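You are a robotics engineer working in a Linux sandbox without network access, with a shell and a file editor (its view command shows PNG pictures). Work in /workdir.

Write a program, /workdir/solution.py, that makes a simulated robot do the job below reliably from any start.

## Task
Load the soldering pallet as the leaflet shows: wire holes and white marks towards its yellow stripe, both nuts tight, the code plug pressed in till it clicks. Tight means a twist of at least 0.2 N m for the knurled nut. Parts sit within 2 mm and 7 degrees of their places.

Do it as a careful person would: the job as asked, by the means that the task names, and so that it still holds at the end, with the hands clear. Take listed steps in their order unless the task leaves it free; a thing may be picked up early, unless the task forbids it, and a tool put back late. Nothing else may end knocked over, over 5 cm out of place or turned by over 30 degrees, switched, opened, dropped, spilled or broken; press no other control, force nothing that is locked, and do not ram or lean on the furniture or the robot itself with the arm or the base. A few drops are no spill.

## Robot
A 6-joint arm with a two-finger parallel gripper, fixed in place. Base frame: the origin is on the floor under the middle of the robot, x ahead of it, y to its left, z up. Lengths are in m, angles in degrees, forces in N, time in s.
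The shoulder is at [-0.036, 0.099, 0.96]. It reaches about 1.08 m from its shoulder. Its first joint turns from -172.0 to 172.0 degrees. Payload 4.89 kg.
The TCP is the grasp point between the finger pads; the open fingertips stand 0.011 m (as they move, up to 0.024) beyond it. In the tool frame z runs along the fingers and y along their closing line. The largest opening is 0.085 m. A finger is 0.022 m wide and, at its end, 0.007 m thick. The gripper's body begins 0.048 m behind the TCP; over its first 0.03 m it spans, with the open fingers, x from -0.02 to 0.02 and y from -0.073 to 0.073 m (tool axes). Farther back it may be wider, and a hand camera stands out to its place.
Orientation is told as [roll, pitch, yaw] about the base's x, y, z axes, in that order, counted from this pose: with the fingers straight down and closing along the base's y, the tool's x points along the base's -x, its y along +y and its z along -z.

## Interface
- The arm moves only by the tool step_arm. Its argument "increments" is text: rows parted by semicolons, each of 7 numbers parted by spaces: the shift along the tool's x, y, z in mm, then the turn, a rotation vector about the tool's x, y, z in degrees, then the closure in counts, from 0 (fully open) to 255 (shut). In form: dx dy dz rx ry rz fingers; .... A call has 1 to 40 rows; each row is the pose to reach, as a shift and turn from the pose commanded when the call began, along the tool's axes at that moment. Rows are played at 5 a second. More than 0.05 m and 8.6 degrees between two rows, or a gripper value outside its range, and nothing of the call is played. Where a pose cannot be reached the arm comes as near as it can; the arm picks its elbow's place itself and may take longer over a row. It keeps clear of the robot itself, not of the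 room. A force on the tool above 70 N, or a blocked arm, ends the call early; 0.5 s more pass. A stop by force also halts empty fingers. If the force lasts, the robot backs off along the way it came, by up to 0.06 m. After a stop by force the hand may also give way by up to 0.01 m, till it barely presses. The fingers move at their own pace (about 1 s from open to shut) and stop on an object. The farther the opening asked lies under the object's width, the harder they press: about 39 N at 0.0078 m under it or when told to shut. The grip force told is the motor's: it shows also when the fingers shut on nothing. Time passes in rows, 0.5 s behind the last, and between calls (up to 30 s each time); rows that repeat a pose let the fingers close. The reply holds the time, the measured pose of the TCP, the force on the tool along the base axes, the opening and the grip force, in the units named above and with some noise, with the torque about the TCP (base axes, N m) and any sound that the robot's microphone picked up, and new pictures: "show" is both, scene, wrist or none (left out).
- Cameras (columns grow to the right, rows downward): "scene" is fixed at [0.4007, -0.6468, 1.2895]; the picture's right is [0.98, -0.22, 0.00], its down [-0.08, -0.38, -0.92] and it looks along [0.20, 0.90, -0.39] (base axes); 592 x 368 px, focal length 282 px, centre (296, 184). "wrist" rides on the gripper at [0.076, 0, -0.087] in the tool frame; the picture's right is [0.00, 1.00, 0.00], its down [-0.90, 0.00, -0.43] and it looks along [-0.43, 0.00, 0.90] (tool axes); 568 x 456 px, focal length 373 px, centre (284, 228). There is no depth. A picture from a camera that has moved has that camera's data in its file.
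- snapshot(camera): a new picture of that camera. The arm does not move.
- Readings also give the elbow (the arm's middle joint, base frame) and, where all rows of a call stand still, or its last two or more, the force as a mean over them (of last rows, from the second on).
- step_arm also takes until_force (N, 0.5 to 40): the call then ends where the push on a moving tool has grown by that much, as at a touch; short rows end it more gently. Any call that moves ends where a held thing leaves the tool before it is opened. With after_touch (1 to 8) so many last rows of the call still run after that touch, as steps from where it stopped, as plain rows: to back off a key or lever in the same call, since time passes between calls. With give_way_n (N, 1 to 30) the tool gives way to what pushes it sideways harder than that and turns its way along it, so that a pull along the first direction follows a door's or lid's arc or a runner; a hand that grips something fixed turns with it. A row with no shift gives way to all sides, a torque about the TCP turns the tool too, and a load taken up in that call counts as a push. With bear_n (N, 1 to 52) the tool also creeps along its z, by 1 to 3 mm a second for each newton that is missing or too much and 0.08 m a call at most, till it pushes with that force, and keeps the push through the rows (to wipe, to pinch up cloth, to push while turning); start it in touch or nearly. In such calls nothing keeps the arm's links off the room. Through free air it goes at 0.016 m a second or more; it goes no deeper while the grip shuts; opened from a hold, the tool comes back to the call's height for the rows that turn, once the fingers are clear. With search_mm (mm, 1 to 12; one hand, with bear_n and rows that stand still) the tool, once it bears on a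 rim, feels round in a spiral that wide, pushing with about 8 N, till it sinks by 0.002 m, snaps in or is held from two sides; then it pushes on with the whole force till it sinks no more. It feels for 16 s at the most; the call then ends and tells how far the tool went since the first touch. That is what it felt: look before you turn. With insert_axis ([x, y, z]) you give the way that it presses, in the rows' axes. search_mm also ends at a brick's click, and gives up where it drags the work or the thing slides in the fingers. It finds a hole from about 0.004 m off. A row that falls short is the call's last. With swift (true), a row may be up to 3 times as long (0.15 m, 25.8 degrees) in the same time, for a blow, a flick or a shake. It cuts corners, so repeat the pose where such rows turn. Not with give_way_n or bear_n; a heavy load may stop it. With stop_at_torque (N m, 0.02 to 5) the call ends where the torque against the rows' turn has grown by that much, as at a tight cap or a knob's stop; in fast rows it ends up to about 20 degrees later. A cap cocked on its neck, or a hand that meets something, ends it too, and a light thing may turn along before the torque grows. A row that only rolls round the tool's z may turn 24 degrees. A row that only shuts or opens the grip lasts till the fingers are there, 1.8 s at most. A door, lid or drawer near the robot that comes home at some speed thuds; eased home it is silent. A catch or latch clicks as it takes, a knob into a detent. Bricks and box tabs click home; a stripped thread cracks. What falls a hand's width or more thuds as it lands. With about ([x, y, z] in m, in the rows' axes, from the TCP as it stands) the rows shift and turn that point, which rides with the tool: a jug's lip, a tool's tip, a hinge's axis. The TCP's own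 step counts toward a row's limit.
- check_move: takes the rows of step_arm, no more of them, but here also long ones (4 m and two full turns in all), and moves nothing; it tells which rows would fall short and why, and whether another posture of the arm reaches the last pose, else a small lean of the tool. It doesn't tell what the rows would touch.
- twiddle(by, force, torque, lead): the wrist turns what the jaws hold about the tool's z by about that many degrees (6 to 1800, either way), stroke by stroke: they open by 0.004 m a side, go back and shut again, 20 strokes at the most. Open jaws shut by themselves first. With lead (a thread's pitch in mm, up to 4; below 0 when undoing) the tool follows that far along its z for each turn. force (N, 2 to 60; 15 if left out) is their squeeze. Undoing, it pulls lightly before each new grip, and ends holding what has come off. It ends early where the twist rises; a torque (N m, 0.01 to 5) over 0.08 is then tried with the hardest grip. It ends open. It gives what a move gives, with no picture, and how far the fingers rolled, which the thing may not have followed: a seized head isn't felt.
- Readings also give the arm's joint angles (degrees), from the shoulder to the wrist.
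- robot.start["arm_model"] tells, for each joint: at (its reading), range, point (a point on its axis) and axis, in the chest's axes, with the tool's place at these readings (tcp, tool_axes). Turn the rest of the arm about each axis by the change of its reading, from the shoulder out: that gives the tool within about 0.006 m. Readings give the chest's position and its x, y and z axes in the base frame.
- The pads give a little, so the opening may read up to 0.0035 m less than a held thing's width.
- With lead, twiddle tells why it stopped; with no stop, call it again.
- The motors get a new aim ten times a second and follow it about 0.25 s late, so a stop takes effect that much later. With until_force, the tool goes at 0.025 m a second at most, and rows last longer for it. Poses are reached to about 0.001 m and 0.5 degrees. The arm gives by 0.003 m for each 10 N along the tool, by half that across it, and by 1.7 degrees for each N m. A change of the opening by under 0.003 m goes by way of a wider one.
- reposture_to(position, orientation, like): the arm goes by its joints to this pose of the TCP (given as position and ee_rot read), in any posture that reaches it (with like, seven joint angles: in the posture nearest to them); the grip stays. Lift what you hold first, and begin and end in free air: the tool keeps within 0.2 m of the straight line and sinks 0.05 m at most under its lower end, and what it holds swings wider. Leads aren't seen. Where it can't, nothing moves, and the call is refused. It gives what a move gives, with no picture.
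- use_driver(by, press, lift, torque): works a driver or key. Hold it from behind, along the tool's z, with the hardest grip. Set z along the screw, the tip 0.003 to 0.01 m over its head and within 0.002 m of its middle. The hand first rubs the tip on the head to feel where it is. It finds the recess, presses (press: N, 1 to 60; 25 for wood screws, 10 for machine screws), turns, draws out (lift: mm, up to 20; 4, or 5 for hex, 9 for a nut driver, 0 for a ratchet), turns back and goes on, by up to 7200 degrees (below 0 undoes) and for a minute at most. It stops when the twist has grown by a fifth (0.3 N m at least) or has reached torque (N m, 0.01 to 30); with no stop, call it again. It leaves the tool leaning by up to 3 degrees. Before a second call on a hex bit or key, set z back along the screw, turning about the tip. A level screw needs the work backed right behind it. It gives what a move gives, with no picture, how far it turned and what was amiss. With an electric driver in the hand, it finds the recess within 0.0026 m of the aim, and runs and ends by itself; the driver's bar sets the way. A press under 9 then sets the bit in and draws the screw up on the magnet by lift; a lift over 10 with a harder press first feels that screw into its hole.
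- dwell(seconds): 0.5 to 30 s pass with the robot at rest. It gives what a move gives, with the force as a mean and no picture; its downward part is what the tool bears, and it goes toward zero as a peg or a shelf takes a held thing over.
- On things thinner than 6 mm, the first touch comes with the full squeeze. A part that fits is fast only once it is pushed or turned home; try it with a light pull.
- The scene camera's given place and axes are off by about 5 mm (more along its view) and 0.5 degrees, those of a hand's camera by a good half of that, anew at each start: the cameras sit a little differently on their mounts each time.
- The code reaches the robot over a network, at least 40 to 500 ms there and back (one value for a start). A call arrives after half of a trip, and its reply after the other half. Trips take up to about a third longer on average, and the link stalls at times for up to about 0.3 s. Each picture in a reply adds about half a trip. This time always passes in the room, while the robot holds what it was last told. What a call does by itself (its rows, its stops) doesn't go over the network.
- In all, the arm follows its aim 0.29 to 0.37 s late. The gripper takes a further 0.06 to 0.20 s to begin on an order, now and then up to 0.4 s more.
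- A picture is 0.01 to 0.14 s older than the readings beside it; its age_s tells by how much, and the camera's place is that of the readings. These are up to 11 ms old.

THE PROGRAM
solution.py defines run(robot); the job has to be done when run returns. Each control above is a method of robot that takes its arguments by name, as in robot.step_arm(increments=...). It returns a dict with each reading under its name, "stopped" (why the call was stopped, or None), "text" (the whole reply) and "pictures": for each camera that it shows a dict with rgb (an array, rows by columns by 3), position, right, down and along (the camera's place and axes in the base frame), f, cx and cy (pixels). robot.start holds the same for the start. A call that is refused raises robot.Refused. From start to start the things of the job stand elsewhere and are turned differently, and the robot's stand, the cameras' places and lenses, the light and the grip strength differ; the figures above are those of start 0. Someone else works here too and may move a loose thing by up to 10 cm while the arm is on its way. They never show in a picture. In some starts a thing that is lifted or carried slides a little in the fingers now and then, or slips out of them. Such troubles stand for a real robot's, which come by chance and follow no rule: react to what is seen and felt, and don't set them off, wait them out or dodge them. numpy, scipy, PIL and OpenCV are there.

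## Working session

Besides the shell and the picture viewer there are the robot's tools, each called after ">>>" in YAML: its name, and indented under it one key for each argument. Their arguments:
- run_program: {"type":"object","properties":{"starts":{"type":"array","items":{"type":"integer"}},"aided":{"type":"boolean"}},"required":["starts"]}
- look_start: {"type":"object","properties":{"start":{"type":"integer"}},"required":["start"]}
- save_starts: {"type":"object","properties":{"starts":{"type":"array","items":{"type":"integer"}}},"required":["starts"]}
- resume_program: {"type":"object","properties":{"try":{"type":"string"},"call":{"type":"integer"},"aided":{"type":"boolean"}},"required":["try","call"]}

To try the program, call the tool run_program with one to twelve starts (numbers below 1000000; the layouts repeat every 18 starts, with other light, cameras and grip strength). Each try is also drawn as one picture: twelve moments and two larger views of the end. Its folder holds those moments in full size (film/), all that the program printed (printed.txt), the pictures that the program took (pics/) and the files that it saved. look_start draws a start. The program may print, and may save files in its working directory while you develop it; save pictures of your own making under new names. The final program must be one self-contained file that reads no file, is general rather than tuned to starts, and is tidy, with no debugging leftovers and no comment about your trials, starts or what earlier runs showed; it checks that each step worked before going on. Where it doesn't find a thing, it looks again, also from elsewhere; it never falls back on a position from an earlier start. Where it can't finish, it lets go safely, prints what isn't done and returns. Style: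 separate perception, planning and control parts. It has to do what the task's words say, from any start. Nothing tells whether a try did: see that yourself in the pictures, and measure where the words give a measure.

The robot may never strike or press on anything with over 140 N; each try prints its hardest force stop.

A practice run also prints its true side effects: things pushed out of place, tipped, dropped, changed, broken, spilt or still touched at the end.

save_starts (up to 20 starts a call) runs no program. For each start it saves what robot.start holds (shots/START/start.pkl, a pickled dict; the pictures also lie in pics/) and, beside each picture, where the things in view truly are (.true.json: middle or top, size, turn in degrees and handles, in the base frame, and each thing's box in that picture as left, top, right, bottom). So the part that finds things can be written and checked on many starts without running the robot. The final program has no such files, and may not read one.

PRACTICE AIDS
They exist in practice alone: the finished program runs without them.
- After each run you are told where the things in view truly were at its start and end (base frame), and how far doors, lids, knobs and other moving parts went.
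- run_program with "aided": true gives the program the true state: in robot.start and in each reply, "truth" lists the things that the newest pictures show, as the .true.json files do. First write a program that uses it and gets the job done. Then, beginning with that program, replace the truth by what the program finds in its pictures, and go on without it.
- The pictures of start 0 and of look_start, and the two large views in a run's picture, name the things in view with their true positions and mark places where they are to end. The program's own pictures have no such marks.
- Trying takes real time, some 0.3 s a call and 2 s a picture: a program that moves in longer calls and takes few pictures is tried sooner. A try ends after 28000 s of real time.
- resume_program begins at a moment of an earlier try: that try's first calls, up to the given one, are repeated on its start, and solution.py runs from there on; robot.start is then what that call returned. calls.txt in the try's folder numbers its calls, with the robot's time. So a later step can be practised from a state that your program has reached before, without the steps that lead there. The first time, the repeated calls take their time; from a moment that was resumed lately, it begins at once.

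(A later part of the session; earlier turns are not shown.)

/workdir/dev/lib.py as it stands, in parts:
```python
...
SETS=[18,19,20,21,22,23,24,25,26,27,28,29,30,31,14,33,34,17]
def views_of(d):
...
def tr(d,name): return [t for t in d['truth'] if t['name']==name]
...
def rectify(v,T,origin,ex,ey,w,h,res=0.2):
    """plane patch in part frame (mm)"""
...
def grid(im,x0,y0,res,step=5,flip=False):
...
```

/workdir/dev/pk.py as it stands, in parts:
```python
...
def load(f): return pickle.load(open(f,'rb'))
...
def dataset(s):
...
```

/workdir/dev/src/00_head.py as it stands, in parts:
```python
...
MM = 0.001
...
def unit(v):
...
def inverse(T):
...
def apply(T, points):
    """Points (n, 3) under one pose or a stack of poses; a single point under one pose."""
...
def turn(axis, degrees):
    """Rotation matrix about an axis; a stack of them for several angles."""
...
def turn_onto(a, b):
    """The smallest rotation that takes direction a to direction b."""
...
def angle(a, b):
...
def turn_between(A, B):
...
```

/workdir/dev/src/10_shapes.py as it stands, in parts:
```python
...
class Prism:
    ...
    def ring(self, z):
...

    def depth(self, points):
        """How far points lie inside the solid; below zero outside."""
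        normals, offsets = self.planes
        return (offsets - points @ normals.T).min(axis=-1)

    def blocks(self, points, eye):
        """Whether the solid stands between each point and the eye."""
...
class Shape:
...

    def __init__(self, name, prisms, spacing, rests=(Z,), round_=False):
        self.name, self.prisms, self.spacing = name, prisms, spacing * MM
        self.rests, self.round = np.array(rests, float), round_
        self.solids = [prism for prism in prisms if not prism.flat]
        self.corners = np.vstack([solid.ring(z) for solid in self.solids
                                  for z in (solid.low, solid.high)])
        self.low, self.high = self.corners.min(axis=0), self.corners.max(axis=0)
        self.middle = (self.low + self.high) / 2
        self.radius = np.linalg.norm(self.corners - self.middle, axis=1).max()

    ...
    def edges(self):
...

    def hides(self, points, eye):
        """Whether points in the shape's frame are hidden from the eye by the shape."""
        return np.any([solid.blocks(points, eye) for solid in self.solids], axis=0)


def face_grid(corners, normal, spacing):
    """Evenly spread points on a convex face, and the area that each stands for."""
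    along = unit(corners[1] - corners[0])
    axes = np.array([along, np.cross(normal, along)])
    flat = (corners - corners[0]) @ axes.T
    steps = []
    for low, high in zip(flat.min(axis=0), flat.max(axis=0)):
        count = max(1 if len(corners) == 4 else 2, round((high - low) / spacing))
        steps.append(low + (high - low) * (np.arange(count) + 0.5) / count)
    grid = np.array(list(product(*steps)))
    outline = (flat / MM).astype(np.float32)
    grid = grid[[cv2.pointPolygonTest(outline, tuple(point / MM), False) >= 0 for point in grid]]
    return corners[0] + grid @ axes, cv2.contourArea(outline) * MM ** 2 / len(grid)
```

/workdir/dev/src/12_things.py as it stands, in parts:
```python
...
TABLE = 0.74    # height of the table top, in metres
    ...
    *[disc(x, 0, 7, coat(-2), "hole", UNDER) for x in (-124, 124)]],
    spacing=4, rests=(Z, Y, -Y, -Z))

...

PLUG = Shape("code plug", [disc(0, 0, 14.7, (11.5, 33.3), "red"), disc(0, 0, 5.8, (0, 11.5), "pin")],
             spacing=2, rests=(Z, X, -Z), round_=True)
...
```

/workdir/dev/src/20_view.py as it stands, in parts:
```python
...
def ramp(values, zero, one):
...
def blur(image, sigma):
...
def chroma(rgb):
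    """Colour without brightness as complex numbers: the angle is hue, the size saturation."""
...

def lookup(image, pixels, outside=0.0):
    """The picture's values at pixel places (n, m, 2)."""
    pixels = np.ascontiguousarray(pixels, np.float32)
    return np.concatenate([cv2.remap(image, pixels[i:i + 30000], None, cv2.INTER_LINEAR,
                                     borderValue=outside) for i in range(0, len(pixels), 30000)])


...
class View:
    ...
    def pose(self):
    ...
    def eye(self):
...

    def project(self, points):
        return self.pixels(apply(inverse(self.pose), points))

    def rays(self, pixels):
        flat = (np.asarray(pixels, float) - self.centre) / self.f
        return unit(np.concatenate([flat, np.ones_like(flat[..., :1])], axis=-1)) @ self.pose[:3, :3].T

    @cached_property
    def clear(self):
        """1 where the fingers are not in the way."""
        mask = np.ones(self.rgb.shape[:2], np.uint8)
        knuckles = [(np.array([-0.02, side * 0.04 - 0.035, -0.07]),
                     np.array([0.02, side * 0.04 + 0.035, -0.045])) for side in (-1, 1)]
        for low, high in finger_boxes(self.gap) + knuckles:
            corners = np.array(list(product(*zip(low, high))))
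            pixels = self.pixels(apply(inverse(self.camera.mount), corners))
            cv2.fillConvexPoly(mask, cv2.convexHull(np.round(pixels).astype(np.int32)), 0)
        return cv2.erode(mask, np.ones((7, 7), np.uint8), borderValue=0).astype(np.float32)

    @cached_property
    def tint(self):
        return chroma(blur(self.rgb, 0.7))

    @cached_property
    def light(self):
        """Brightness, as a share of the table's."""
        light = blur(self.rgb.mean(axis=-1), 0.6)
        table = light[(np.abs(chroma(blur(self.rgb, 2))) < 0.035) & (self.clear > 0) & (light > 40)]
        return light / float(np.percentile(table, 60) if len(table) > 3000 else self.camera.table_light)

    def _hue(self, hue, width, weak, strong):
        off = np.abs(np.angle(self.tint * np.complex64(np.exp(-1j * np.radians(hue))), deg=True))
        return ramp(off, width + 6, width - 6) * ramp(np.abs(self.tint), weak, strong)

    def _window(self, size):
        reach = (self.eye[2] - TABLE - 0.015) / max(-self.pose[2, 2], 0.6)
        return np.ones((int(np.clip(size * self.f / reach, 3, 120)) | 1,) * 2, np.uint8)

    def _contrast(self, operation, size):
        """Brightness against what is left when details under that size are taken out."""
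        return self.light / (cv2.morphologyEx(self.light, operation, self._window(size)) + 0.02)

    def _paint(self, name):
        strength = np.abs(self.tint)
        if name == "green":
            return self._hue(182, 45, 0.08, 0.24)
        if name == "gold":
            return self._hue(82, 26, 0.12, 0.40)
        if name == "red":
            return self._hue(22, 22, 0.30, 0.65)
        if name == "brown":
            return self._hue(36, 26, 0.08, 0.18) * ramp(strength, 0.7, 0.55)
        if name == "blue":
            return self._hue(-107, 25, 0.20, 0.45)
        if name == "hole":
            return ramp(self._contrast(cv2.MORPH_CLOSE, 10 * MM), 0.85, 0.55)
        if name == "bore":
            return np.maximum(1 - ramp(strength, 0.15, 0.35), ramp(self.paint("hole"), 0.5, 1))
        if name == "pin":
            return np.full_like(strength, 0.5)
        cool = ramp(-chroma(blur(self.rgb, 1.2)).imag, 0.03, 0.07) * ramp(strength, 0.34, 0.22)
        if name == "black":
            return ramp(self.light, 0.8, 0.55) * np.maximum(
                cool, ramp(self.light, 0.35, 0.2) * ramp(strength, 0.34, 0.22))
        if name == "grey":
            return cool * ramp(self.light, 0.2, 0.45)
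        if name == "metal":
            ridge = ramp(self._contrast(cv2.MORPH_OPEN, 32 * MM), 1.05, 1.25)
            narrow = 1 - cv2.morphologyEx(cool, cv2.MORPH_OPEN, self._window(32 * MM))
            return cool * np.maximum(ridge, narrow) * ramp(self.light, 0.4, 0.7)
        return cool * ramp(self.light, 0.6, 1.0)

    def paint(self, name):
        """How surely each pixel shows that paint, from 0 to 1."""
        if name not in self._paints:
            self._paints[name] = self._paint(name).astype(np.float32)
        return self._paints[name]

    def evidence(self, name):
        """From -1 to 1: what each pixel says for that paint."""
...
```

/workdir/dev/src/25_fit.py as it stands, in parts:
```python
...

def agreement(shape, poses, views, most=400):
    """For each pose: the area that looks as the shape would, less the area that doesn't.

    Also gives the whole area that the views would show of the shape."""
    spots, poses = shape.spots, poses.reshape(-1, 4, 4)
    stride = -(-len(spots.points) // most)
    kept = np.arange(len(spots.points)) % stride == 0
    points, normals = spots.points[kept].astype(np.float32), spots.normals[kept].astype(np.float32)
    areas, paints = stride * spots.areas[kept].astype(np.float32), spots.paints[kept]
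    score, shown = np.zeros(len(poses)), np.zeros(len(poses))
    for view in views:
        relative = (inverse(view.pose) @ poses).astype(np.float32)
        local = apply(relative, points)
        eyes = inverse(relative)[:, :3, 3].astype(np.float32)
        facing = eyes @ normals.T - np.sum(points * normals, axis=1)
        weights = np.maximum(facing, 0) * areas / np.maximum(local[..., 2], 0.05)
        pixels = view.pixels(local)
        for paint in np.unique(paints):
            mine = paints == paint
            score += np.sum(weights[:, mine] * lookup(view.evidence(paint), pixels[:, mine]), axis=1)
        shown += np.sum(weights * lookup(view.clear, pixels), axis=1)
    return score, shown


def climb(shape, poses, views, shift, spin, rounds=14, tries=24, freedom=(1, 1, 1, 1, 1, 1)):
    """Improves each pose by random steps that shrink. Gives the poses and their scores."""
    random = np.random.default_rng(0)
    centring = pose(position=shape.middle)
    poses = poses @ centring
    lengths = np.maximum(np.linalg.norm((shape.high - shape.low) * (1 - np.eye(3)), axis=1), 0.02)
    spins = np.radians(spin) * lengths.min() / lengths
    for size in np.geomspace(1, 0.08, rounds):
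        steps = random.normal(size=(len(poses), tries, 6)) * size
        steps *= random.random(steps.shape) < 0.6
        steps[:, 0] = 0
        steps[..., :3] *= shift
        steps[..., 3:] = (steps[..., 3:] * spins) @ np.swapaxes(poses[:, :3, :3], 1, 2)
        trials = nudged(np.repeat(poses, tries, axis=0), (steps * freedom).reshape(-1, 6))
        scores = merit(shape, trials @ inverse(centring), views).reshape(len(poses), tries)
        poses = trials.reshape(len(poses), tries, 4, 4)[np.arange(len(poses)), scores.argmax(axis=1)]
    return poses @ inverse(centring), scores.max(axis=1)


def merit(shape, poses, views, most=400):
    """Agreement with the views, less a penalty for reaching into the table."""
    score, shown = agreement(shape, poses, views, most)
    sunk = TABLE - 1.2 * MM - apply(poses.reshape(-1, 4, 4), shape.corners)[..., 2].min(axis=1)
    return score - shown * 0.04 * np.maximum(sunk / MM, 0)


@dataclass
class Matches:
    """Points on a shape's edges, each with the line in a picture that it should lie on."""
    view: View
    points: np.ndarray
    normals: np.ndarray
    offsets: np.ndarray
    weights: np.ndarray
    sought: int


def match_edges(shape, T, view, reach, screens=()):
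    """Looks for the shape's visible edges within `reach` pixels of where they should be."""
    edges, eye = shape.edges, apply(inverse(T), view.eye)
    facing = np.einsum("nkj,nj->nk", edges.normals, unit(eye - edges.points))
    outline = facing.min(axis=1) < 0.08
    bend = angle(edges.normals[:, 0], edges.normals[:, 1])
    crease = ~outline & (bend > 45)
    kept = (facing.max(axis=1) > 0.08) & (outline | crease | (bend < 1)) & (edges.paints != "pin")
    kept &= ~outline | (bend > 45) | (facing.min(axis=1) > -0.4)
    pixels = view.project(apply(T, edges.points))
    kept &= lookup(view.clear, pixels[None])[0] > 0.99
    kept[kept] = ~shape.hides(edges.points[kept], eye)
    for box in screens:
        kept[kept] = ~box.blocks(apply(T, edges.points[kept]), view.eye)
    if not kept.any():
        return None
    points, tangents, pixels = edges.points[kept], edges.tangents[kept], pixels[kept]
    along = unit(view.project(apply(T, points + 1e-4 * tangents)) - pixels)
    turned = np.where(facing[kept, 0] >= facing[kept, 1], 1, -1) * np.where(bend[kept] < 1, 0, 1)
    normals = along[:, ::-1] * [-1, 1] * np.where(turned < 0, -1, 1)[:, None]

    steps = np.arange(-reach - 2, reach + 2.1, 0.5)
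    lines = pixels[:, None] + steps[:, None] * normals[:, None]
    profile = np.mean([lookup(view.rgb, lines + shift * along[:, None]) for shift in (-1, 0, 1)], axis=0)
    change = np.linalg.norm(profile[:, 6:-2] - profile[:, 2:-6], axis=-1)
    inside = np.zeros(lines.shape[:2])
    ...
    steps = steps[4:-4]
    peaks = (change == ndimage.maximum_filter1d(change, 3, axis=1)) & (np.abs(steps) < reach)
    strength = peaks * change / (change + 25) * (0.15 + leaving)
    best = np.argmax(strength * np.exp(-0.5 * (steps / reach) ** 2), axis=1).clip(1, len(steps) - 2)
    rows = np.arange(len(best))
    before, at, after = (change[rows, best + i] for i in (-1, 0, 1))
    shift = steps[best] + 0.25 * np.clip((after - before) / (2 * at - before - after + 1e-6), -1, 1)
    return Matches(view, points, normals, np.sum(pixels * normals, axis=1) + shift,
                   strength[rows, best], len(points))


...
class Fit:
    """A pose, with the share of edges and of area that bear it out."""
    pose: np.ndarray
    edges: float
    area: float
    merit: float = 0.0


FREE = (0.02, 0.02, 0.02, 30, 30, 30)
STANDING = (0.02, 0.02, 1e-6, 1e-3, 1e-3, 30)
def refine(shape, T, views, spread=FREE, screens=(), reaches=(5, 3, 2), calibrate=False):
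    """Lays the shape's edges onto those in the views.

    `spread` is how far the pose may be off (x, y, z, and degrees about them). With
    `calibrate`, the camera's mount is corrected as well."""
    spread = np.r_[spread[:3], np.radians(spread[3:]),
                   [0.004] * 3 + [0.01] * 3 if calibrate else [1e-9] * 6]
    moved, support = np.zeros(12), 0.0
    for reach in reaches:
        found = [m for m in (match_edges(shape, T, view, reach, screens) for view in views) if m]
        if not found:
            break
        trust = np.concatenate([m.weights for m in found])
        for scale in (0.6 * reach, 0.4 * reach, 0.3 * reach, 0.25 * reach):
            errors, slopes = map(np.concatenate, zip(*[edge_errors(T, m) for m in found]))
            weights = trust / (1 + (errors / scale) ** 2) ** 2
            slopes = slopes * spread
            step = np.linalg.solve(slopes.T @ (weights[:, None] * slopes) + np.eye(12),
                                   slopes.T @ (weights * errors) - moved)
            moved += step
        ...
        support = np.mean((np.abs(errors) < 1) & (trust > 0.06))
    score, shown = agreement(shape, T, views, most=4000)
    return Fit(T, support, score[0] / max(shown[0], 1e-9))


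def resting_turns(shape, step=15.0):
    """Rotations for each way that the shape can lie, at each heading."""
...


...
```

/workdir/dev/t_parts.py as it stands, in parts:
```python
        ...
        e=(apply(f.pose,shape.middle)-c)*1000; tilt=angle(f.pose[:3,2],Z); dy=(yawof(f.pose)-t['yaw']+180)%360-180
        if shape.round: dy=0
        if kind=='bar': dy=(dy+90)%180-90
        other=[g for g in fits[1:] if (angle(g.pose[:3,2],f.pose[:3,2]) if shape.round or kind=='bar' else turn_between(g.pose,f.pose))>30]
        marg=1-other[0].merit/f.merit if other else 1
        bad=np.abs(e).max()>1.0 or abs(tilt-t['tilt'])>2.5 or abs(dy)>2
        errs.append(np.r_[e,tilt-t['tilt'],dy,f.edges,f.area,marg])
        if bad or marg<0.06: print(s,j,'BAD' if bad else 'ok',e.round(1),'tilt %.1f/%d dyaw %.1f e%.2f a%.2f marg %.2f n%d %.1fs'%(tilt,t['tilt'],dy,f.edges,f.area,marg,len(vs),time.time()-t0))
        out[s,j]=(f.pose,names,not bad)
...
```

View /workdir/view/a.png

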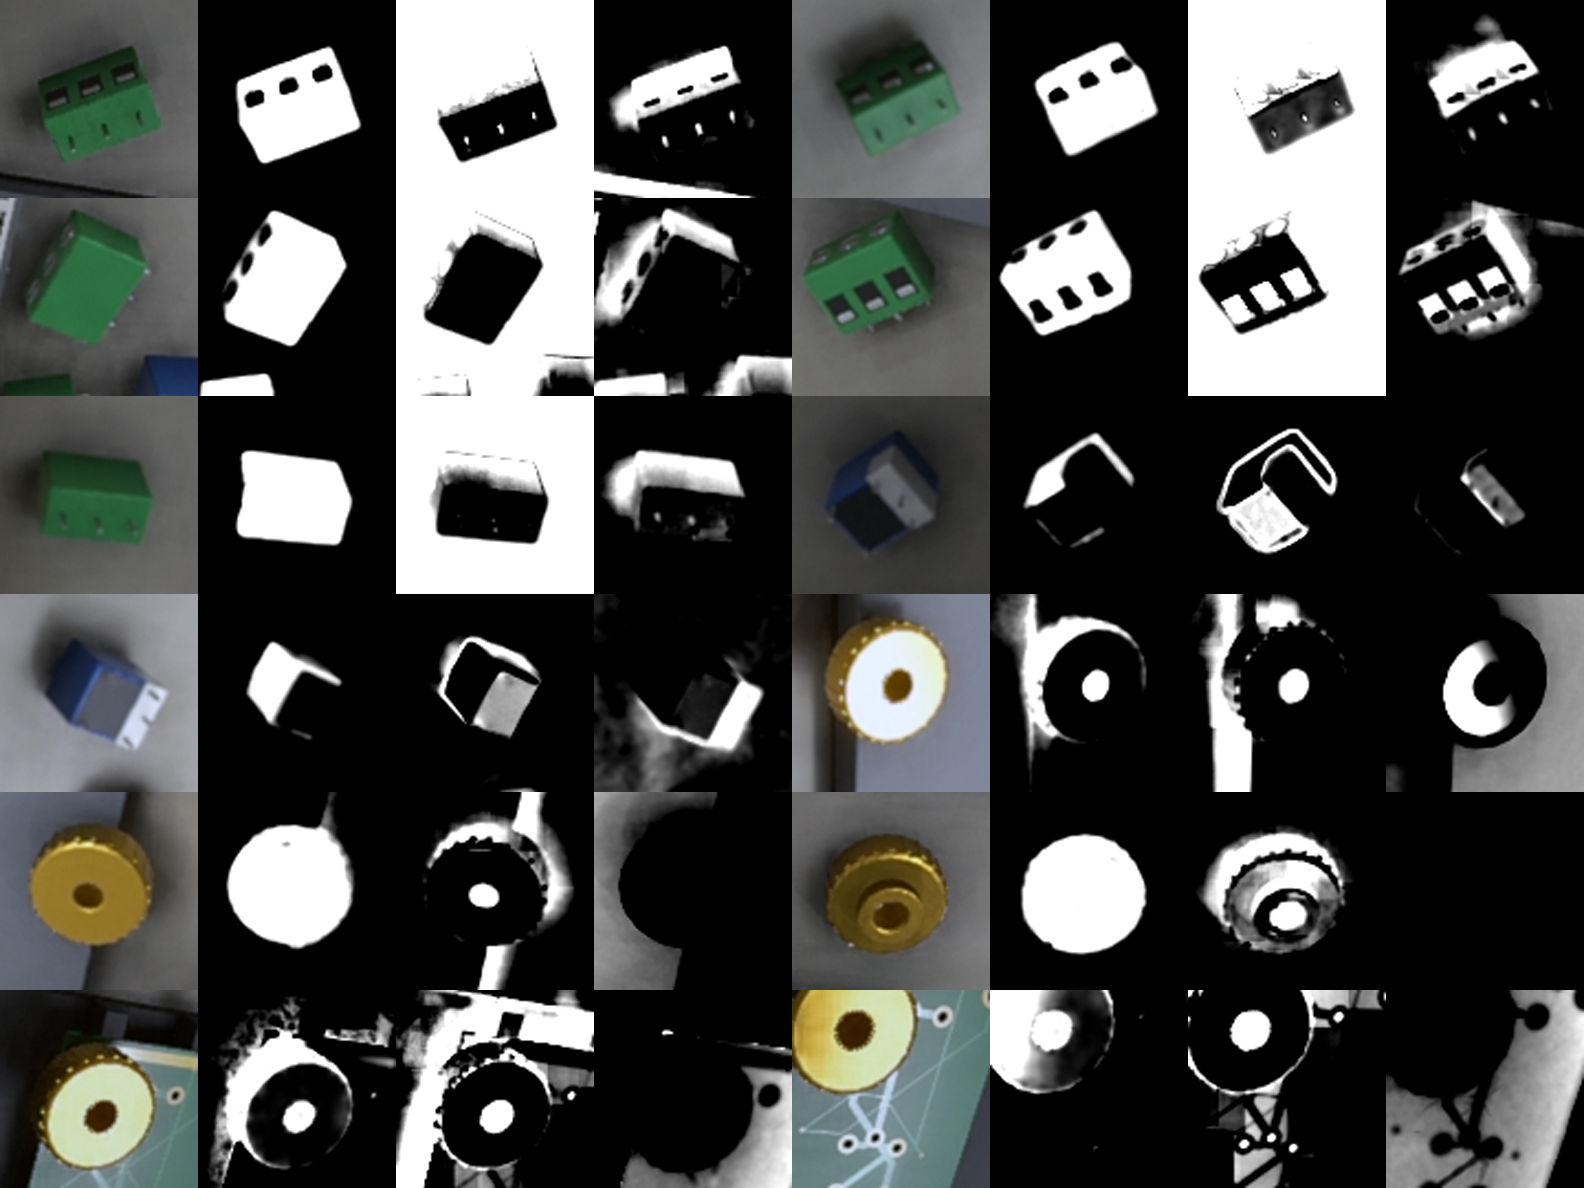

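```bash
cd /workdir/dev && python3 - <<'E'
p='/workdir/dev/src/20_view.py'; s=open(p).read()
a=s.index('    @cached_property\n    def light(self):'); b=s.index('    def paint(self, name):')
s=s[:a]+'''    @cached_property
    def light(self):
        """Brightness, as a share of that of the table nearby."""
        light = blur(self.rgb.mean(axis=-1), 0.6)
        table = (np.abs(chroma(blur(self.rgb, 2))) < 0.035) * self.clear * (light > 25)
        sums = cv2.resize(np.dstack([table * light, table]), None, fx=1 / 8, fy=1 / 8,
                          interpolation=cv2.INTER_AREA)
        sums = blur(sums, 4) + 0.1 * sums.mean(axis=(0, 1)) + [1e-3 * self.camera.table_light, 1e-3]
        return light / cv2.resize((sums[..., 0] / sums[..., 1]).astype(np.float32), light.shape[::-1])

    @cached_property
    def neutral(self):
        """White, grey and black look a little blue beside the warm table."""
        return (ramp(-chroma(blur(self.rgb, 1.2)).imag, 0.025, 0.065)
                * ramp(np.abs(self.tint), 0.34, 0.22))

    def _hue(self, hue, width, weak, strong):
        off = np.abs(np.angle(self.tint * np.complex64(np.exp(-1j * np.radians(hue))), deg=True))
        return ramp(off, width + 6, width - 6) * ramp(np.abs(self.tint), weak, strong)

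    def _without(self, image, operation, size):
        """The image with its dark (closing) or bright (opening) details under that size gone."""
        reach = (self.eye[2] - TABLE - 0.015) / max(-self.pose[2, 2], 0.6)
        side = int(np.clip(size * self.f / reach, 3, 120)) | 1
        return cv2.morphologyEx(image, operation, np.ones((side, side), np.uint8))

    def _paint(self, name):
        strength, light = np.abs(self.tint), self.light
        if name == "green":
            return self._hue(185, 48, 0.08, 0.24)
        if name == "gold":
            glare = ramp((self.rgb / self.camera.gains)[..., 0], 225, 245)
            needed = 0.3 + 0.12 * ramp(light, 1.0, 0.5) - 0.15 * ramp(light, 1.2, 1.8)
            return np.maximum(self._hue(82, 26, needed - 0.12, needed + 0.12), 0.7 * glare)
        if name == "red":
            return self._hue(22, 22, 0.30, 0.65)
        if name == "brown":
            return self._hue(36, 26, 0.08, 0.18) * ramp(strength, 0.7, 0.55)
        if name == "blue":
            return self._hue(-107, 25, 0.18, 0.42)
        if name == "hole":
            return ramp(light / (self._without(light, cv2.MORPH_CLOSE, 10 * MM) + 0.02), 0.85, 0.55)
        if name == "bore":
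            green = np.maximum(-self.tint.real, 0)
            around = self._without(green, cv2.MORPH_CLOSE, 7 * MM)
            return ramp(green / (around + 0.01), 0.85, 0.55) * ramp(around, 0.12, 0.24)
        if name == "black":
            return ramp(light, 0.9, 0.6) * np.maximum(
                self.neutral, ramp(light, 0.35, 0.2) * ramp(strength, 0.34, 0.22))
        if name == "grey":
            return self.neutral * ramp(light, 0.2, 0.45)
        if name == "white":
            return self.neutral * ramp(light, 0.5, 0.9)
        if name == "metal":
            ridge = ramp(light / (self._without(light, cv2.MORPH_OPEN, 32 * MM) + 0.02), 1.05, 1.25)
            narrow = 1 - self._without(self.neutral, cv2.MORPH_OPEN, 32 * MM)
            return self.neutral * np.maximum(ridge, narrow) * ramp(light, 0.4, 0.7)
        return np.full_like(light, 0.5)

'''+s[b:]
open(p,'w').write(s)
p='/workdir/dev/src/25_fit.py'; s=open(p).read()
a=s.index('def resting_turns'); 
s=s[:a]+'''def resting_turns(shape, up, step=15.0):
    """The rotations with which the shape lies with that direction up, at each heading."""
    headings = np.arange(0, 1 if shape.round and abs(up[2]) == 1 else 360, step)
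    return turn(Z, headings) @ turn_onto(up, Z)


def look_alikes(shape, T):
    """The poses in which the bulk of the shape would fill nearly the same space."""
    bulk = shape.solids[0]
    corners = np.vstack([bulk.ring(bulk.low), bulk.ring(bulk.high)])
    turns, size = [np.eye(3), turn(X, 180.0)], np.ptp(corners, axis=0)
    if not shape.round:
        turns = [R for R in Rotation.create_group("O").as_matrix()
                 if np.abs(np.abs(R) @ size - size).max() < 9 * MM]
    centre = pose(position=corners.mean(axis=0))
    return T @ centre @ pose(np.array(turns)) @ inverse(centre)


def best_apart(shape, poses, scores, count):
    """The best poses that are turned clearly differently from each other."""
    kept = []
    for T in poses[np.argsort(-scores)]:
        if len(kept) < count and all(shape.turn_between(T, other) > 25 for other in kept):
            kept.append(T)
    return np.array(kept)


def rank(shape, poses, views, screens=()):
    """Fits from these first guesses, the likeliest first."""
    fits = [refine(shape, T, views, screens=screens) for T in poses]
    scores, shown = agreement(shape, np.array([fit.pose for fit in fits]), views, most=4000)
    for fit, score in zip(fits, scores):
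        sunk = max(TABLE - MM - apply(fit.pose, shape.corners)[:, 2].min(), 0)
        lying = angle(shape.rests @ fit.pose[:3, :3].T, Z).min() < 5
        fit.merit = fit.edges + score / np.median(shown) + 0.04 * lying - 0.04 * sunk / MM
    return sorted(fits, key=lambda fit: -fit.merit)


def search(shape, near, views, screens=()):
    """The fits of a shape that lies anyhow close to a point, the likeliest first."""
    guesses = []
    tumbled = Rotation.random(150, 0).as_matrix()
    for turns in [resting_turns(shape, up) for up in shape.rests] + [tumbled]:
        seeds = pose(turns, near) @ pose(position=-shape.middle)
        seeds, scores = climb(shape, seeds, views, 5 * MM, 0, rounds=5, tries=8)
        free = turns is tumbled
        seeds = best_apart(shape, seeds, scores, 8 if free else 2)
        guesses += list(climb(shape, seeds, views, 3 * MM, 15, freedom=(1, 1, 1, free, free, 1))[0])
    fits = rank(shape, guesses, views, screens)
    seeds, scores = climb(shape, look_alikes(shape, fits[0].pose), views, 1.5 * MM, 0, rounds=5)
    fits += rank(shape, seeds[np.argsort(-scores)[:4]], views, screens)
    return rank(shape, best_apart(shape, np.array([fit.pose for fit in fits]),
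                                  np.array([fit.merit for fit in fits]), 4), views, screens)


'''
open(p,'w').write(s)
p='/workdir/dev/src/10_shapes.py'; s=open(p).read()
s=s.replace('''    def hides(self''','''    def turn_between(self, A, B):
        """How differently two poses are turned, as far as that shows."""
        if self.round:
            return angle(A[:3, 2], B[:3, 2])
        return min(turn_between(A @ twin, B) for twin in self.twins)

    def hides(self''')
s=s.replace("rests=(Z,), round_=False):","rests=(Z,), round_=False, two_way=False):").replace('''        self.solids =''','''        self.twins = pose(turn(Z, np.array([0.0, 180.0] if two_way else [0.0])))
        self.solids =''')
open(p,'w').write(s)
p='/workdir/dev/src/12_things.py'; s=open(p).read()
s=s.replace("rests=(Z, Y, -Y, -Z))","rests=(Z, Y, -Y, -Z), two_way=True)")
open(p,'w').write(s)
p='/workdir/dev/t_parts.py'; s=open(p).read()
s=s.replace("if shape.round: dy=0","if shape.round or t['tilt']>60: dy=0").replace("marg=1-other[0].merit/f.merit","marg=f.merit-other[0].merit").replace(">2.5 or abs(dy)>2",">3.5 or abs(dy)>2.5").replace("(angle(g.pose[:3,2],f.pose[:3,2]) if shape.round or kind=='bar' else turn_between(g.pose,f.pose))","shape.turn_between(g.pose,f.pose)").replace("max()>1.0","max()>1.2").replace("marg<0.06","marg<0.08")
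s=s.replace("        if bad or marg<0.08: print(","        if (bad or marg<0.08) and (shown:=globals().get('shown',0)+1)<14: print(")
open(p,'w').write(s)
E
export OMP_NUM_THREADS=1 OPENBLAS_NUM_THREADS=1;  (python3 t_parts.py terminal; python3 t_parts.py nut; python3 t_parts.py plug) > /tmp/a.txt 2>&1 & (python3 t_parts.py relay; python3 t_parts.py bar) > /tmp/b.txt 2>&1; wait; cat /tmp/a.txt /tmp/b.txt | cut -c1-110
```

```text
19 2 BAD [-0.   0.3 -0.6] tilt 24.8/25 dyaw 179.9 e0.87 a0.87 marg 0.01 n3 1.2s
31 0 ok [ 0.1  0.5 -0.1] tilt 0.8/0 dyaw -0.2 e0.92 a0.92 marg 0.02 n3 1.0s
median [-0.05 -0.02  0.13  0.8   0.09  0.89  0.91  0.21] 
p90abs [0.48 0.48 0.43 1.24 0.98 0.94 0.95 0.34] min [0.8  0.81 0.01] 54
14 1 BAD [0.5 0.1 0.1] tilt 4.1/0 dyaw 0.0 e0.80 a0.74 marg 0.27 n3 0.7s
33 0 BAD [ 3.9 -7.3  6.7] tilt 104.2/180 dyaw 0.0 e0.12 a-0.73 marg 0.10 n3 0.8s
34 0 BAD [ 0.2  0.2 -0. ] tilt 4.3/0 dyaw 0.0 e0.78 a0.86 marg 0.27 n3 0.8s
median [ 0.02 -0.02 -0.05  1.57  0.    0.82  0.85  0.29] 
p90abs [0.41 0.4  0.69 2.59 0.   0.86 0.89 0.32] min [ 0.12 -0.73  0.1 ] 36
18 0 ok [-0.4 -0.1 -0.5] tilt 0.2/0 dyaw 0.0 e0.92 a0.71 marg 0.05 n3 0.6s
19 0 ok [ 0.5  0.4 -0.5] tilt 0.2/0 dyaw 0.0 e0.89 a0.58 marg 0.04 n3 0.6s
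20 0 ok [ 0.1  0.4 -0.6] tilt 0.1/0 dyaw 0.0 e0.94 a0.71 marg 0.03 n3 0.6s
21 0 ok [ 0.4  0.3 -1.1] tilt 0.1/0 dyaw 0.0 e0.92 a0.63 marg 0.03 n3 0.6s
22 0 ok [-0.1  0.2 -0.7] tilt 0.2/0 dyaw 0.0 e0.94 a0.59 marg 0.03 n3 0.6s
23 0 ok [-0.3 -0.1 -0.6] tilt 0.1/0 dyaw 0.0 e0.98 a0.60 marg 0.03 n3 0.6s
24 0 ok [-0.1 -0.1 -0.6] tilt 0.3/0 dyaw 0.0 e0.96 a0.67 marg 0.04 n3 0.6s
25 0 ok [ 0.2 -0.3 -0.6] tilt 0.3/0 dyaw 0.0 e0.96 a0.73 marg 0.05 n3 0.6s
26 0 ok [ 0.4  0.1 -0.5] tilt 0.5/0 dyaw 0.0 e0.95 a0.67 marg 0.05 n3 0.6s
27 0 ok [-0.2  0.6 -0.6] tilt 0.5/0 dyaw 0.0 e0.92 a0.66 marg 0.04 n3 0.6s
28 0 ok [ 0.2 -0.1 -0.7] tilt 0.3/0 dyaw 0.0 e0.89 a0.64 marg 0.03 n3 0.5s
29 0 ok [ 0.1  0.1 -0.3] tilt 0.2/0 dyaw 0.0 e0.84 a0.54 marg 0.01 n3 0.6s
30 0 ok [ 0.1 -0.1 -0.4] tilt 0.1/0 dyaw 0.0 e0.91 a0.54 marg 0.01 n3 0.5s
median [ 0.1   0.09 -0.57  0.2   0.    0.92  0.62  0.03] 
p90abs [0.42 0.37 0.76 0.34 0.   0.96 0.72 0.05] min [0.84 0.5  0.01] 18
median [0.05 0.01 0.46 0.48 0.19 0.87 0.67 0.92] 
p90abs [0.5  0.52 0.73 0.83 1.02 0.93 0.79 1.04] min [0.75 0.34 0.65] 54
median [ 0.15 -0.19 -0.16  0.57  0.    0.89  0.65  0.38] 
p90abs [0.35 0.52 0.43 2.21 0.4  0.93 0.71 0.49] min [0.76 0.27 0.13] 18
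```

```bash
cd /workdir/dev && python3 - <<'E'
p='/workdir/dev/src/25_fit.py'; s=open(p).read()
a=s.index('def agreement'); b=s.index('def climb')
s=s[:a]+'''def agreement(shape, poses, views, most=400):
    """For each pose, roughly: the area that looks as the shape would, less the area that doesn't."""
    spots = shape.spots
    kept = np.random.default_rng(0).permutation(len(spots.points))[:most]
    points, normals = spots.points[kept].astype(np.float32), spots.normals[kept].astype(np.float32)
    areas, paints = spots.areas[kept].astype(np.float32), spots.paints[kept]
    score, shown = np.zeros(len(poses)), np.zeros(len(poses))
    for view in views:
        relative = (inverse(view.pose) @ poses).astype(np.float32)
        local = apply(relative, points)
        eyes = inverse(relative)[:, :3, 3].astype(np.float32)
        facing = eyes @ normals.T - np.sum(points * normals, axis=1)
        weights = np.maximum(facing, 0) * areas / np.maximum(local[..., 2], 0.05)
        pixels = view.pixels(local)
        for paint in np.unique(paints):
            mine = paints == paint
            score += np.sum(weights[:, mine] * lookup(view.evidence(paint), pixels[:, mine]), axis=1)
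        shown += weights.sum(axis=1)
    sunk = TABLE - 1.2 * MM - apply(poses, shape.corners)[..., 2].min(axis=1)
    return score - shown * 0.04 * np.maximum(sunk / MM, 0)


def unhidden(shape, T, points, view, screens):
    """Which of a shape's points the view shows, past the fingers, itself and other things."""
    world = apply(T, points)
    seen = lookup(view.clear, view.project(world)[None])[0] > 0.99
    seen[seen] = ~shape.hides(points[seen], apply(inverse(T), view.eye))
    for thing in screens:
        seen[seen] = ~thing.hides(world[seen], view.eye)
    return seen


def coverage(shape, T, views, screens=()):
    """Agreeing less disagreeing area, the area shown, and the area that faces the views."""
    spots, totals = shape.spots, np.zeros(3)
    for view in views:
        facing = np.sum(unit(apply(inverse(T), view.eye) - spots.points) * spots.normals, axis=1)
        weights = np.maximum(facing, 0) * spots.areas
        seen = (facing > 0) & unhidden(shape, T, spots.points, view, screens)
        for paint in np.unique(spots.paints[seen]):
            mine = seen & (spots.paints == paint)
            pixels = view.project(apply(T, spots.points[mine]))
            totals[0] += weights[mine] @ lookup(view.evidence(paint), pixels[None])[0]
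        totals[1:] += weights[seen].sum(), weights.sum()
    return totals


'''+s[b:]
a=s.index('def merit'); b=s.index('@dataclass\nclass Matches')
s=s[:a]+s[b:]
s=s.replace("scores = merit(shape, trials","scores = agreement(shape, trials")
s=s.replace('''    pixels = view.project(apply(T, edges.points))
    kept &= lookup(view.clear, pixels[None])[0] > 0.99
    kept[kept] = ~shape.hides(edges.points[kept], eye)
    for box in screens:
        kept[kept] = ~box.blocks(apply(T, edges.points[kept]), view.eye)
    if not kept.any():
        return None
    points, tangents, pixels = edges.points[kept], edges.tangents[kept], pixels[kept]
''','''    kept &= unhidden(shape, T, edges.points, view, screens)
    if not kept.any():
        return None
    points, tangents = edges.points[kept], edges.tangents[kept]
    pixels = view.project(apply(T, points))
''')
s=s.replace("    weights: np.ndarray\n    sought: int\n","    weights: np.ndarray\n").replace("strength[rows, best], len(points))","strength[rows, best])")
s=s.replace('''    area: float
    merit: float = 0.0
''','''    area: float
    shown: float
    in_view: float
    merit: float = 0.0
''')
s=s.replace('''    score, shown = agreement(shape, T, views, most=4000)
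    return Fit(T, support, score[0] / max(shown[0], 1e-9))''','''    score, shown, facing = coverage(shape, T, views, screens)
    return Fit(T, support, score / max(shown, 1e-9), shown, shown / max(facing, 1e-9))''')
a=s.index('    scores, shown = agreement(shape, np.array([fit.pose'); b=s.index('def search')
s=s[:a]+'''    usual = max(np.median([fit.shown for fit in fits]), 1e-9)
    for fit in fits:
        sunk = max(TABLE - apply(fit.pose, shape.corners)[:, 2].min(),
                   *[thing.depth(apply(fit.pose, shape.spots.points)).max() for thing in screens], 0)
        lying = angle(shape.rests @ fit.pose[:3, :3].T, Z).min() < 5
        fit.merit = (fit.edges + fit.area * min(fit.shown / usual, 1.1) + 0.04 * lying
                     - 0.04 * np.clip(sunk / MM - 1.5, 0, 10))
    return sorted(fits, key=lambda fit: -fit.merit)


'''+s[b:]
s=s.replace('''def search(shape, near, views, screens=()):
    """The fits of a shape that lies anyhow close to a point, the likeliest first."""
    guesses = []
''','''def search(shape, near, views, screens=(), guesses=()):
    """The fits of a shape that lies anyhow close to a point, the likeliest first."""
    guesses = list(guesses)
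''')
open(p,'w').write(s)

p='/workdir/dev/src/10_shapes.py'; s=open(p).read()
s=s.replace('''def face_grid(''','''@dataclass(eq=False)
class Thing:
    """A shape at a place."""
    shape: Shape
    pose: np.ndarray

    @property
    def centre(self):
        return apply(self.pose, self.shape.middle)

    @property
    def corners(self):
        return apply(self.pose, self.shape.corners)

    def hides(self, points, eye):
        back = inverse(self.pose)
        return self.shape.hides(apply(back, points), apply(back, eye))

    def depth(self, points):
        """How far points lie inside the thing; below zero outside."""
        local = apply(inverse(self.pose), points)
        return np.max([solid.depth(local) for solid in self.shape.solids], axis=0)


def face_grid(''')
s=s.replace('''        return np.any([solid.blocks(points, eye) for solid in self.solids], axis=0)
''','''        hidden = np.zeros(len(points), bool)
        rays = unit(points - eye)
        for solid in self.solids:
            centre, radius = solid.sphere
            near = (rays @ (centre - eye)) ** 2 > (centre - eye) @ (centre - eye) - radius ** 2
            if near.any():
                hidden[near] |= solid.blocks(points[near], eye)
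        return hidden
''')
s=s.replace('''    def depth(self, points):
        """How far points lie inside the solid''','''    @cached_property
    def corners(self):
        return np.vstack([self.ring(self.low), self.ring(self.high)])

    @cached_property
    def sphere(self):
        centre = self.corners.mean(axis=0)
        return centre, np.linalg.norm(self.corners - centre, axis=1).max()

    def depth(self, points):
        """How far points lie inside the solid''')
s=s.replace('''np.vstack([solid.ring(z) for solid in self.solids
                                  for z in (solid.low, solid.high)])''','np.vstack([solid.corners for solid in self.solids])')
open(p,'w').write(s)
p='/workdir/dev/src/25_fit.py'; s=open(p).read()
s=s.replace('''    bulk = shape.solids[0]
    corners = np.vstack([bulk.ring(bulk.low), bulk.ring(bulk.high)])
''','''    corners = shape.solids[0].corners
''')
open(p,'w').write(s)
p='/workdir/dev/src/12_things.py'; s=open(p).read()
s=s.replace('(0, 11.5), "pin")','(0, 11.5), "shank")')
open(p,'w').write(s)
p='/workdir/dev/src/20_view.py'; s=open(p).read()
s=s.replace('''        return np.full_like(light, 0.5)''','''        if name == "shank":
            return 0.5 - 0.5 * self.paint("red")
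        if name == "rest":
            return np.maximum(self.paint("black"), self.paint("green"))
        return np.full_like(light, 0.5)''')
s=s.replace('''    pixels = np.ascontiguousarray(pixels, np.float32)
    return np.concatenate([cv2.remap(image, pixels[i:i + 30000], None, cv2.INTER_LINEAR,
                                     borderValue=outside) for i in range(0, len(pixels), 30000)])''','''    return cv2.remap(image, np.ascontiguousarray(pixels, np.float32), None, cv2.INTER_LINEAR)''').replace("def lookup(image, pixels, outside=0.0):","def lookup(image, pixels):").replace('pixel places (n, m, 2).','pixel places (n, m, 2); zero outside it.')
open(p,'w').write(s)
E
cat > t_furn.py <<'E'
from lib import *
import pickle
cal=pickle.load(open('/workdir/data/cal.pkl','rb'))
acc={}
for s in SETS:
    d=dataset(s); cam,V=views_of(d); cam.mount=cal[s][0]; P=cal[s][1][:3,3]
    print(s,[(t['name'][:7],(np.array(t['centre'])-P).round(3)[:2].tolist(),t['size'] if 'leaf' in t['name'] else '',t['yaw']) for t in d['truth'] if t['name'] in('leaflet','plug carton','board case')])
    for name,w,h,z in [('small board rest',240,96,13),('plug carton',84,60,16),('board case',96,74,17),('clamp parts block',120,310,15),('flat parts block',120,210,8)]:
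        if name=='small board rest' and s not in(33,): continue
        for t in tr(d,name)[:1]:
            T=pose(turn(Z,float(t['yaw'])),np.r_[t['centre'][:2],TABLE])
            for n,v in V.items():
                if n[:4] in('surv','over','boar'):
                    im,wt=rectify(v,T,(-w/2,-h/2,z),X,Y,w,h,0.4 if h>200 else .25); a=acc.setdefault(name,[0,1e-6,w,h]); a[0]=a[0]+im*wt[...,None]; a[1]=a[1]+wt[...,None]
g=[grid(a[0]/a[1]*(3 if 'rest' in n else 1.3),-a[2]/2,-a[3]/2,.4 if a[3]>200 else .25,10 if a[3]<200 else 20) for n,a in acc.items()]
names=list(acc); print(names)
M=np.zeros((790,1620,3),np.uint8); pos={'small board rest':(0,0),'plug carton':(400,0),'board case':(400,350),'clamp parts block':(0,980),'flat parts block':(0,1300)}
for n,i in zip(names,g): r,c=pos[n]; M[r:r+i.shape[0],c:c+i.shape[1]]=i
cv2.imwrite('/workdir/view/a.png',M)
E
export OMP_NUM_THREADS=1 OPENBLAS_NUM_THREADS=1;  (python3 t_furn.py; python3 t_parts.py plug) > /tmp/a.txt 2>&1 & (python3 t_parts.py board) > /tmp/b.txt 2>&1; wait; cat /tmp/a.txt /tmp/b.txt | cut -c1-230
```

```text
18 [('plug ca', [-0.183, -0.36], '', -85.0), ('board c', [0.08, -0.375], '', -6.0), ('leaflet', [0.262, 0.038], [0.42, 0.193, 0.265], -93.0)]
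19 [('plug ca', [-0.183, -0.36], '', -85.0), ('leaflet', [0.265, -0.083], [0.42, 0.193, 0.265], -93.0), ('board c', [0.08, -0.375], '', -6.0)]
20 [('leaflet', [0.248, -0.019], [0.42, 0.193, 0.265], -88.0), ('plug ca', [-0.183, -0.36], '', -85.0), ('board c', [0.08, -0.375], '', -6.0), ('leaflet', [0.308, -0.54], [0.42, 0.193, 0.265], -90.0)]
21 [('plug ca', [-0.183, -0.36], '', -85.0), ('board c', [0.08, -0.375], '', -6.0), ('leaflet', [0.276, -0.05], [0.42, 0.193, 0.265], -88.0)]
22 [('plug ca', [-0.183, -0.36], '', -85.0), ('board c', [0.08, -0.375], '', -6.0), ('leaflet', [0.246, 0.004], [0.42, 0.193, 0.265], -90.0), ('leaflet', [0.308, -0.54], [0.42, 0.193, 0.265], -90.0)]
23 [('plug ca', [-0.183, -0.36], '', -85.0), ('board c', [0.082, -0.409], '', -9.0), ('leaflet', [0.266, -0.018], [0.42, 0.193, 0.265], -85.0)]
24 [('leaflet', [0.273, -0.054], [0.42, 0.193, 0.265], -92.0), ('plug ca', [-0.183, -0.36], '', -85.0), ('board c', [0.08, -0.375], '', -6.0)]
25 [('plug ca', [-0.183, -0.36], '', -85.0), ('board c', [0.08, -0.375], '', -6.0), ('leaflet', [0.24, 0.008], [0.42, 0.193, 0.265], -87.0)]
26 [('plug ca', [-0.183, -0.36], '', -85.0), ('board c', [0.08, -0.375], '', -6.0), ('leaflet', [0.283, 0.0], [0.42, 0.193, 0.265], -92.0)]
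27 [('leaflet', [0.244, -0.005], [0.42, 0.193, 0.265], -89.0), ('plug ca', [-0.183, -0.36], '', -85.0), ('board c', [0.077, -0.404], '', -15.0)]
28 [('plug ca', [-0.183, -0.36], '', -85.0), ('leaflet', [0.248, 0.024], [0.42, 0.193, 0.265], -95.0), ('board c', [0.08, -0.375], '', -6.0)]
29 [('plug ca', [-0.183, -0.36], '', -85.0), ('board c', [0.08, -0.375], '', -6.0), ('leaflet', [0.255, 0.031], [0.42, 0.193, 0.265], -94.0)]
30 [('leaflet', [0.208, -0.034], [0.42, 0.193, 0.265], -91.0), ('plug ca', [-0.188, -0.358], '', -77.0), ('board c', [0.08, -0.375], '', -6.0)]
31 [('leaflet', [0.241, -0.009], [0.42, 0.193, 0.265], -89.0), ('plug ca', [-0.183, -0.36], '', -85.0), ('board c', [0.08, -0.375], '', -6.0)]
14 [('leaflet', [0.22, -0.049], [0.42, 0.193, 0.265], -92.0), ('plug ca', [-0.183, -0.36], '', -85.0), ('board c', [0.08, -0.375], '', -6.0)]
33 [('plug ca', [-0.183, -0.36], '', -85.0), ('board c', [0.08, -0.375], '', -6.0), ('leaflet', [0.263, 0.052], [0.42, 0.193, 0.265], -86.0)]
34 [('plug ca', [-0.183, -0.36], '', -85.0), ('board c', [0.08, -0.375], '', -6.0), ('leaflet', [0.251, 0.003], [0.42, 0.193, 0.265], -85.0)]
17 [('plug ca', [-0.183, -0.36], '', -85.0), ('board c', [0.08, -0.375], '', -6.0), ('leaflet', [0.28, 0.02], [0.42, 0.193, 0.265], -88.0)]
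['plug carton', 'board case', 'clamp parts block', 'flat parts block', 'small board rest']
median [ 0.06  0.05 -0.58  0.22  0.    0.86  0.67  0.34] 
p90abs [0.43 0.42 0.76 0.4  0.   0.89 0.78 0.41] min [0.74 0.54 0.27] 18
27 1 ok [-0.5 -0.4 -0.2] tilt 0.3/0 dyaw 0.2 e0.68 a0.08 marg 0.07 n3 1.2s
34 1 ok [ 0.3 -0.4 -0. ] tilt 0.7/0 dyaw -0.3 e0.60 a0.27 marg 0.00 n3 1.0s
median [-0.02  0.02 -0.25  0.15  0.01  0.94  0.61  0.19] 
p90abs [0.52 0.45 0.51 0.38 0.49 0.95 0.69 0.22] min [0.58 0.01 0.  ] 54
```

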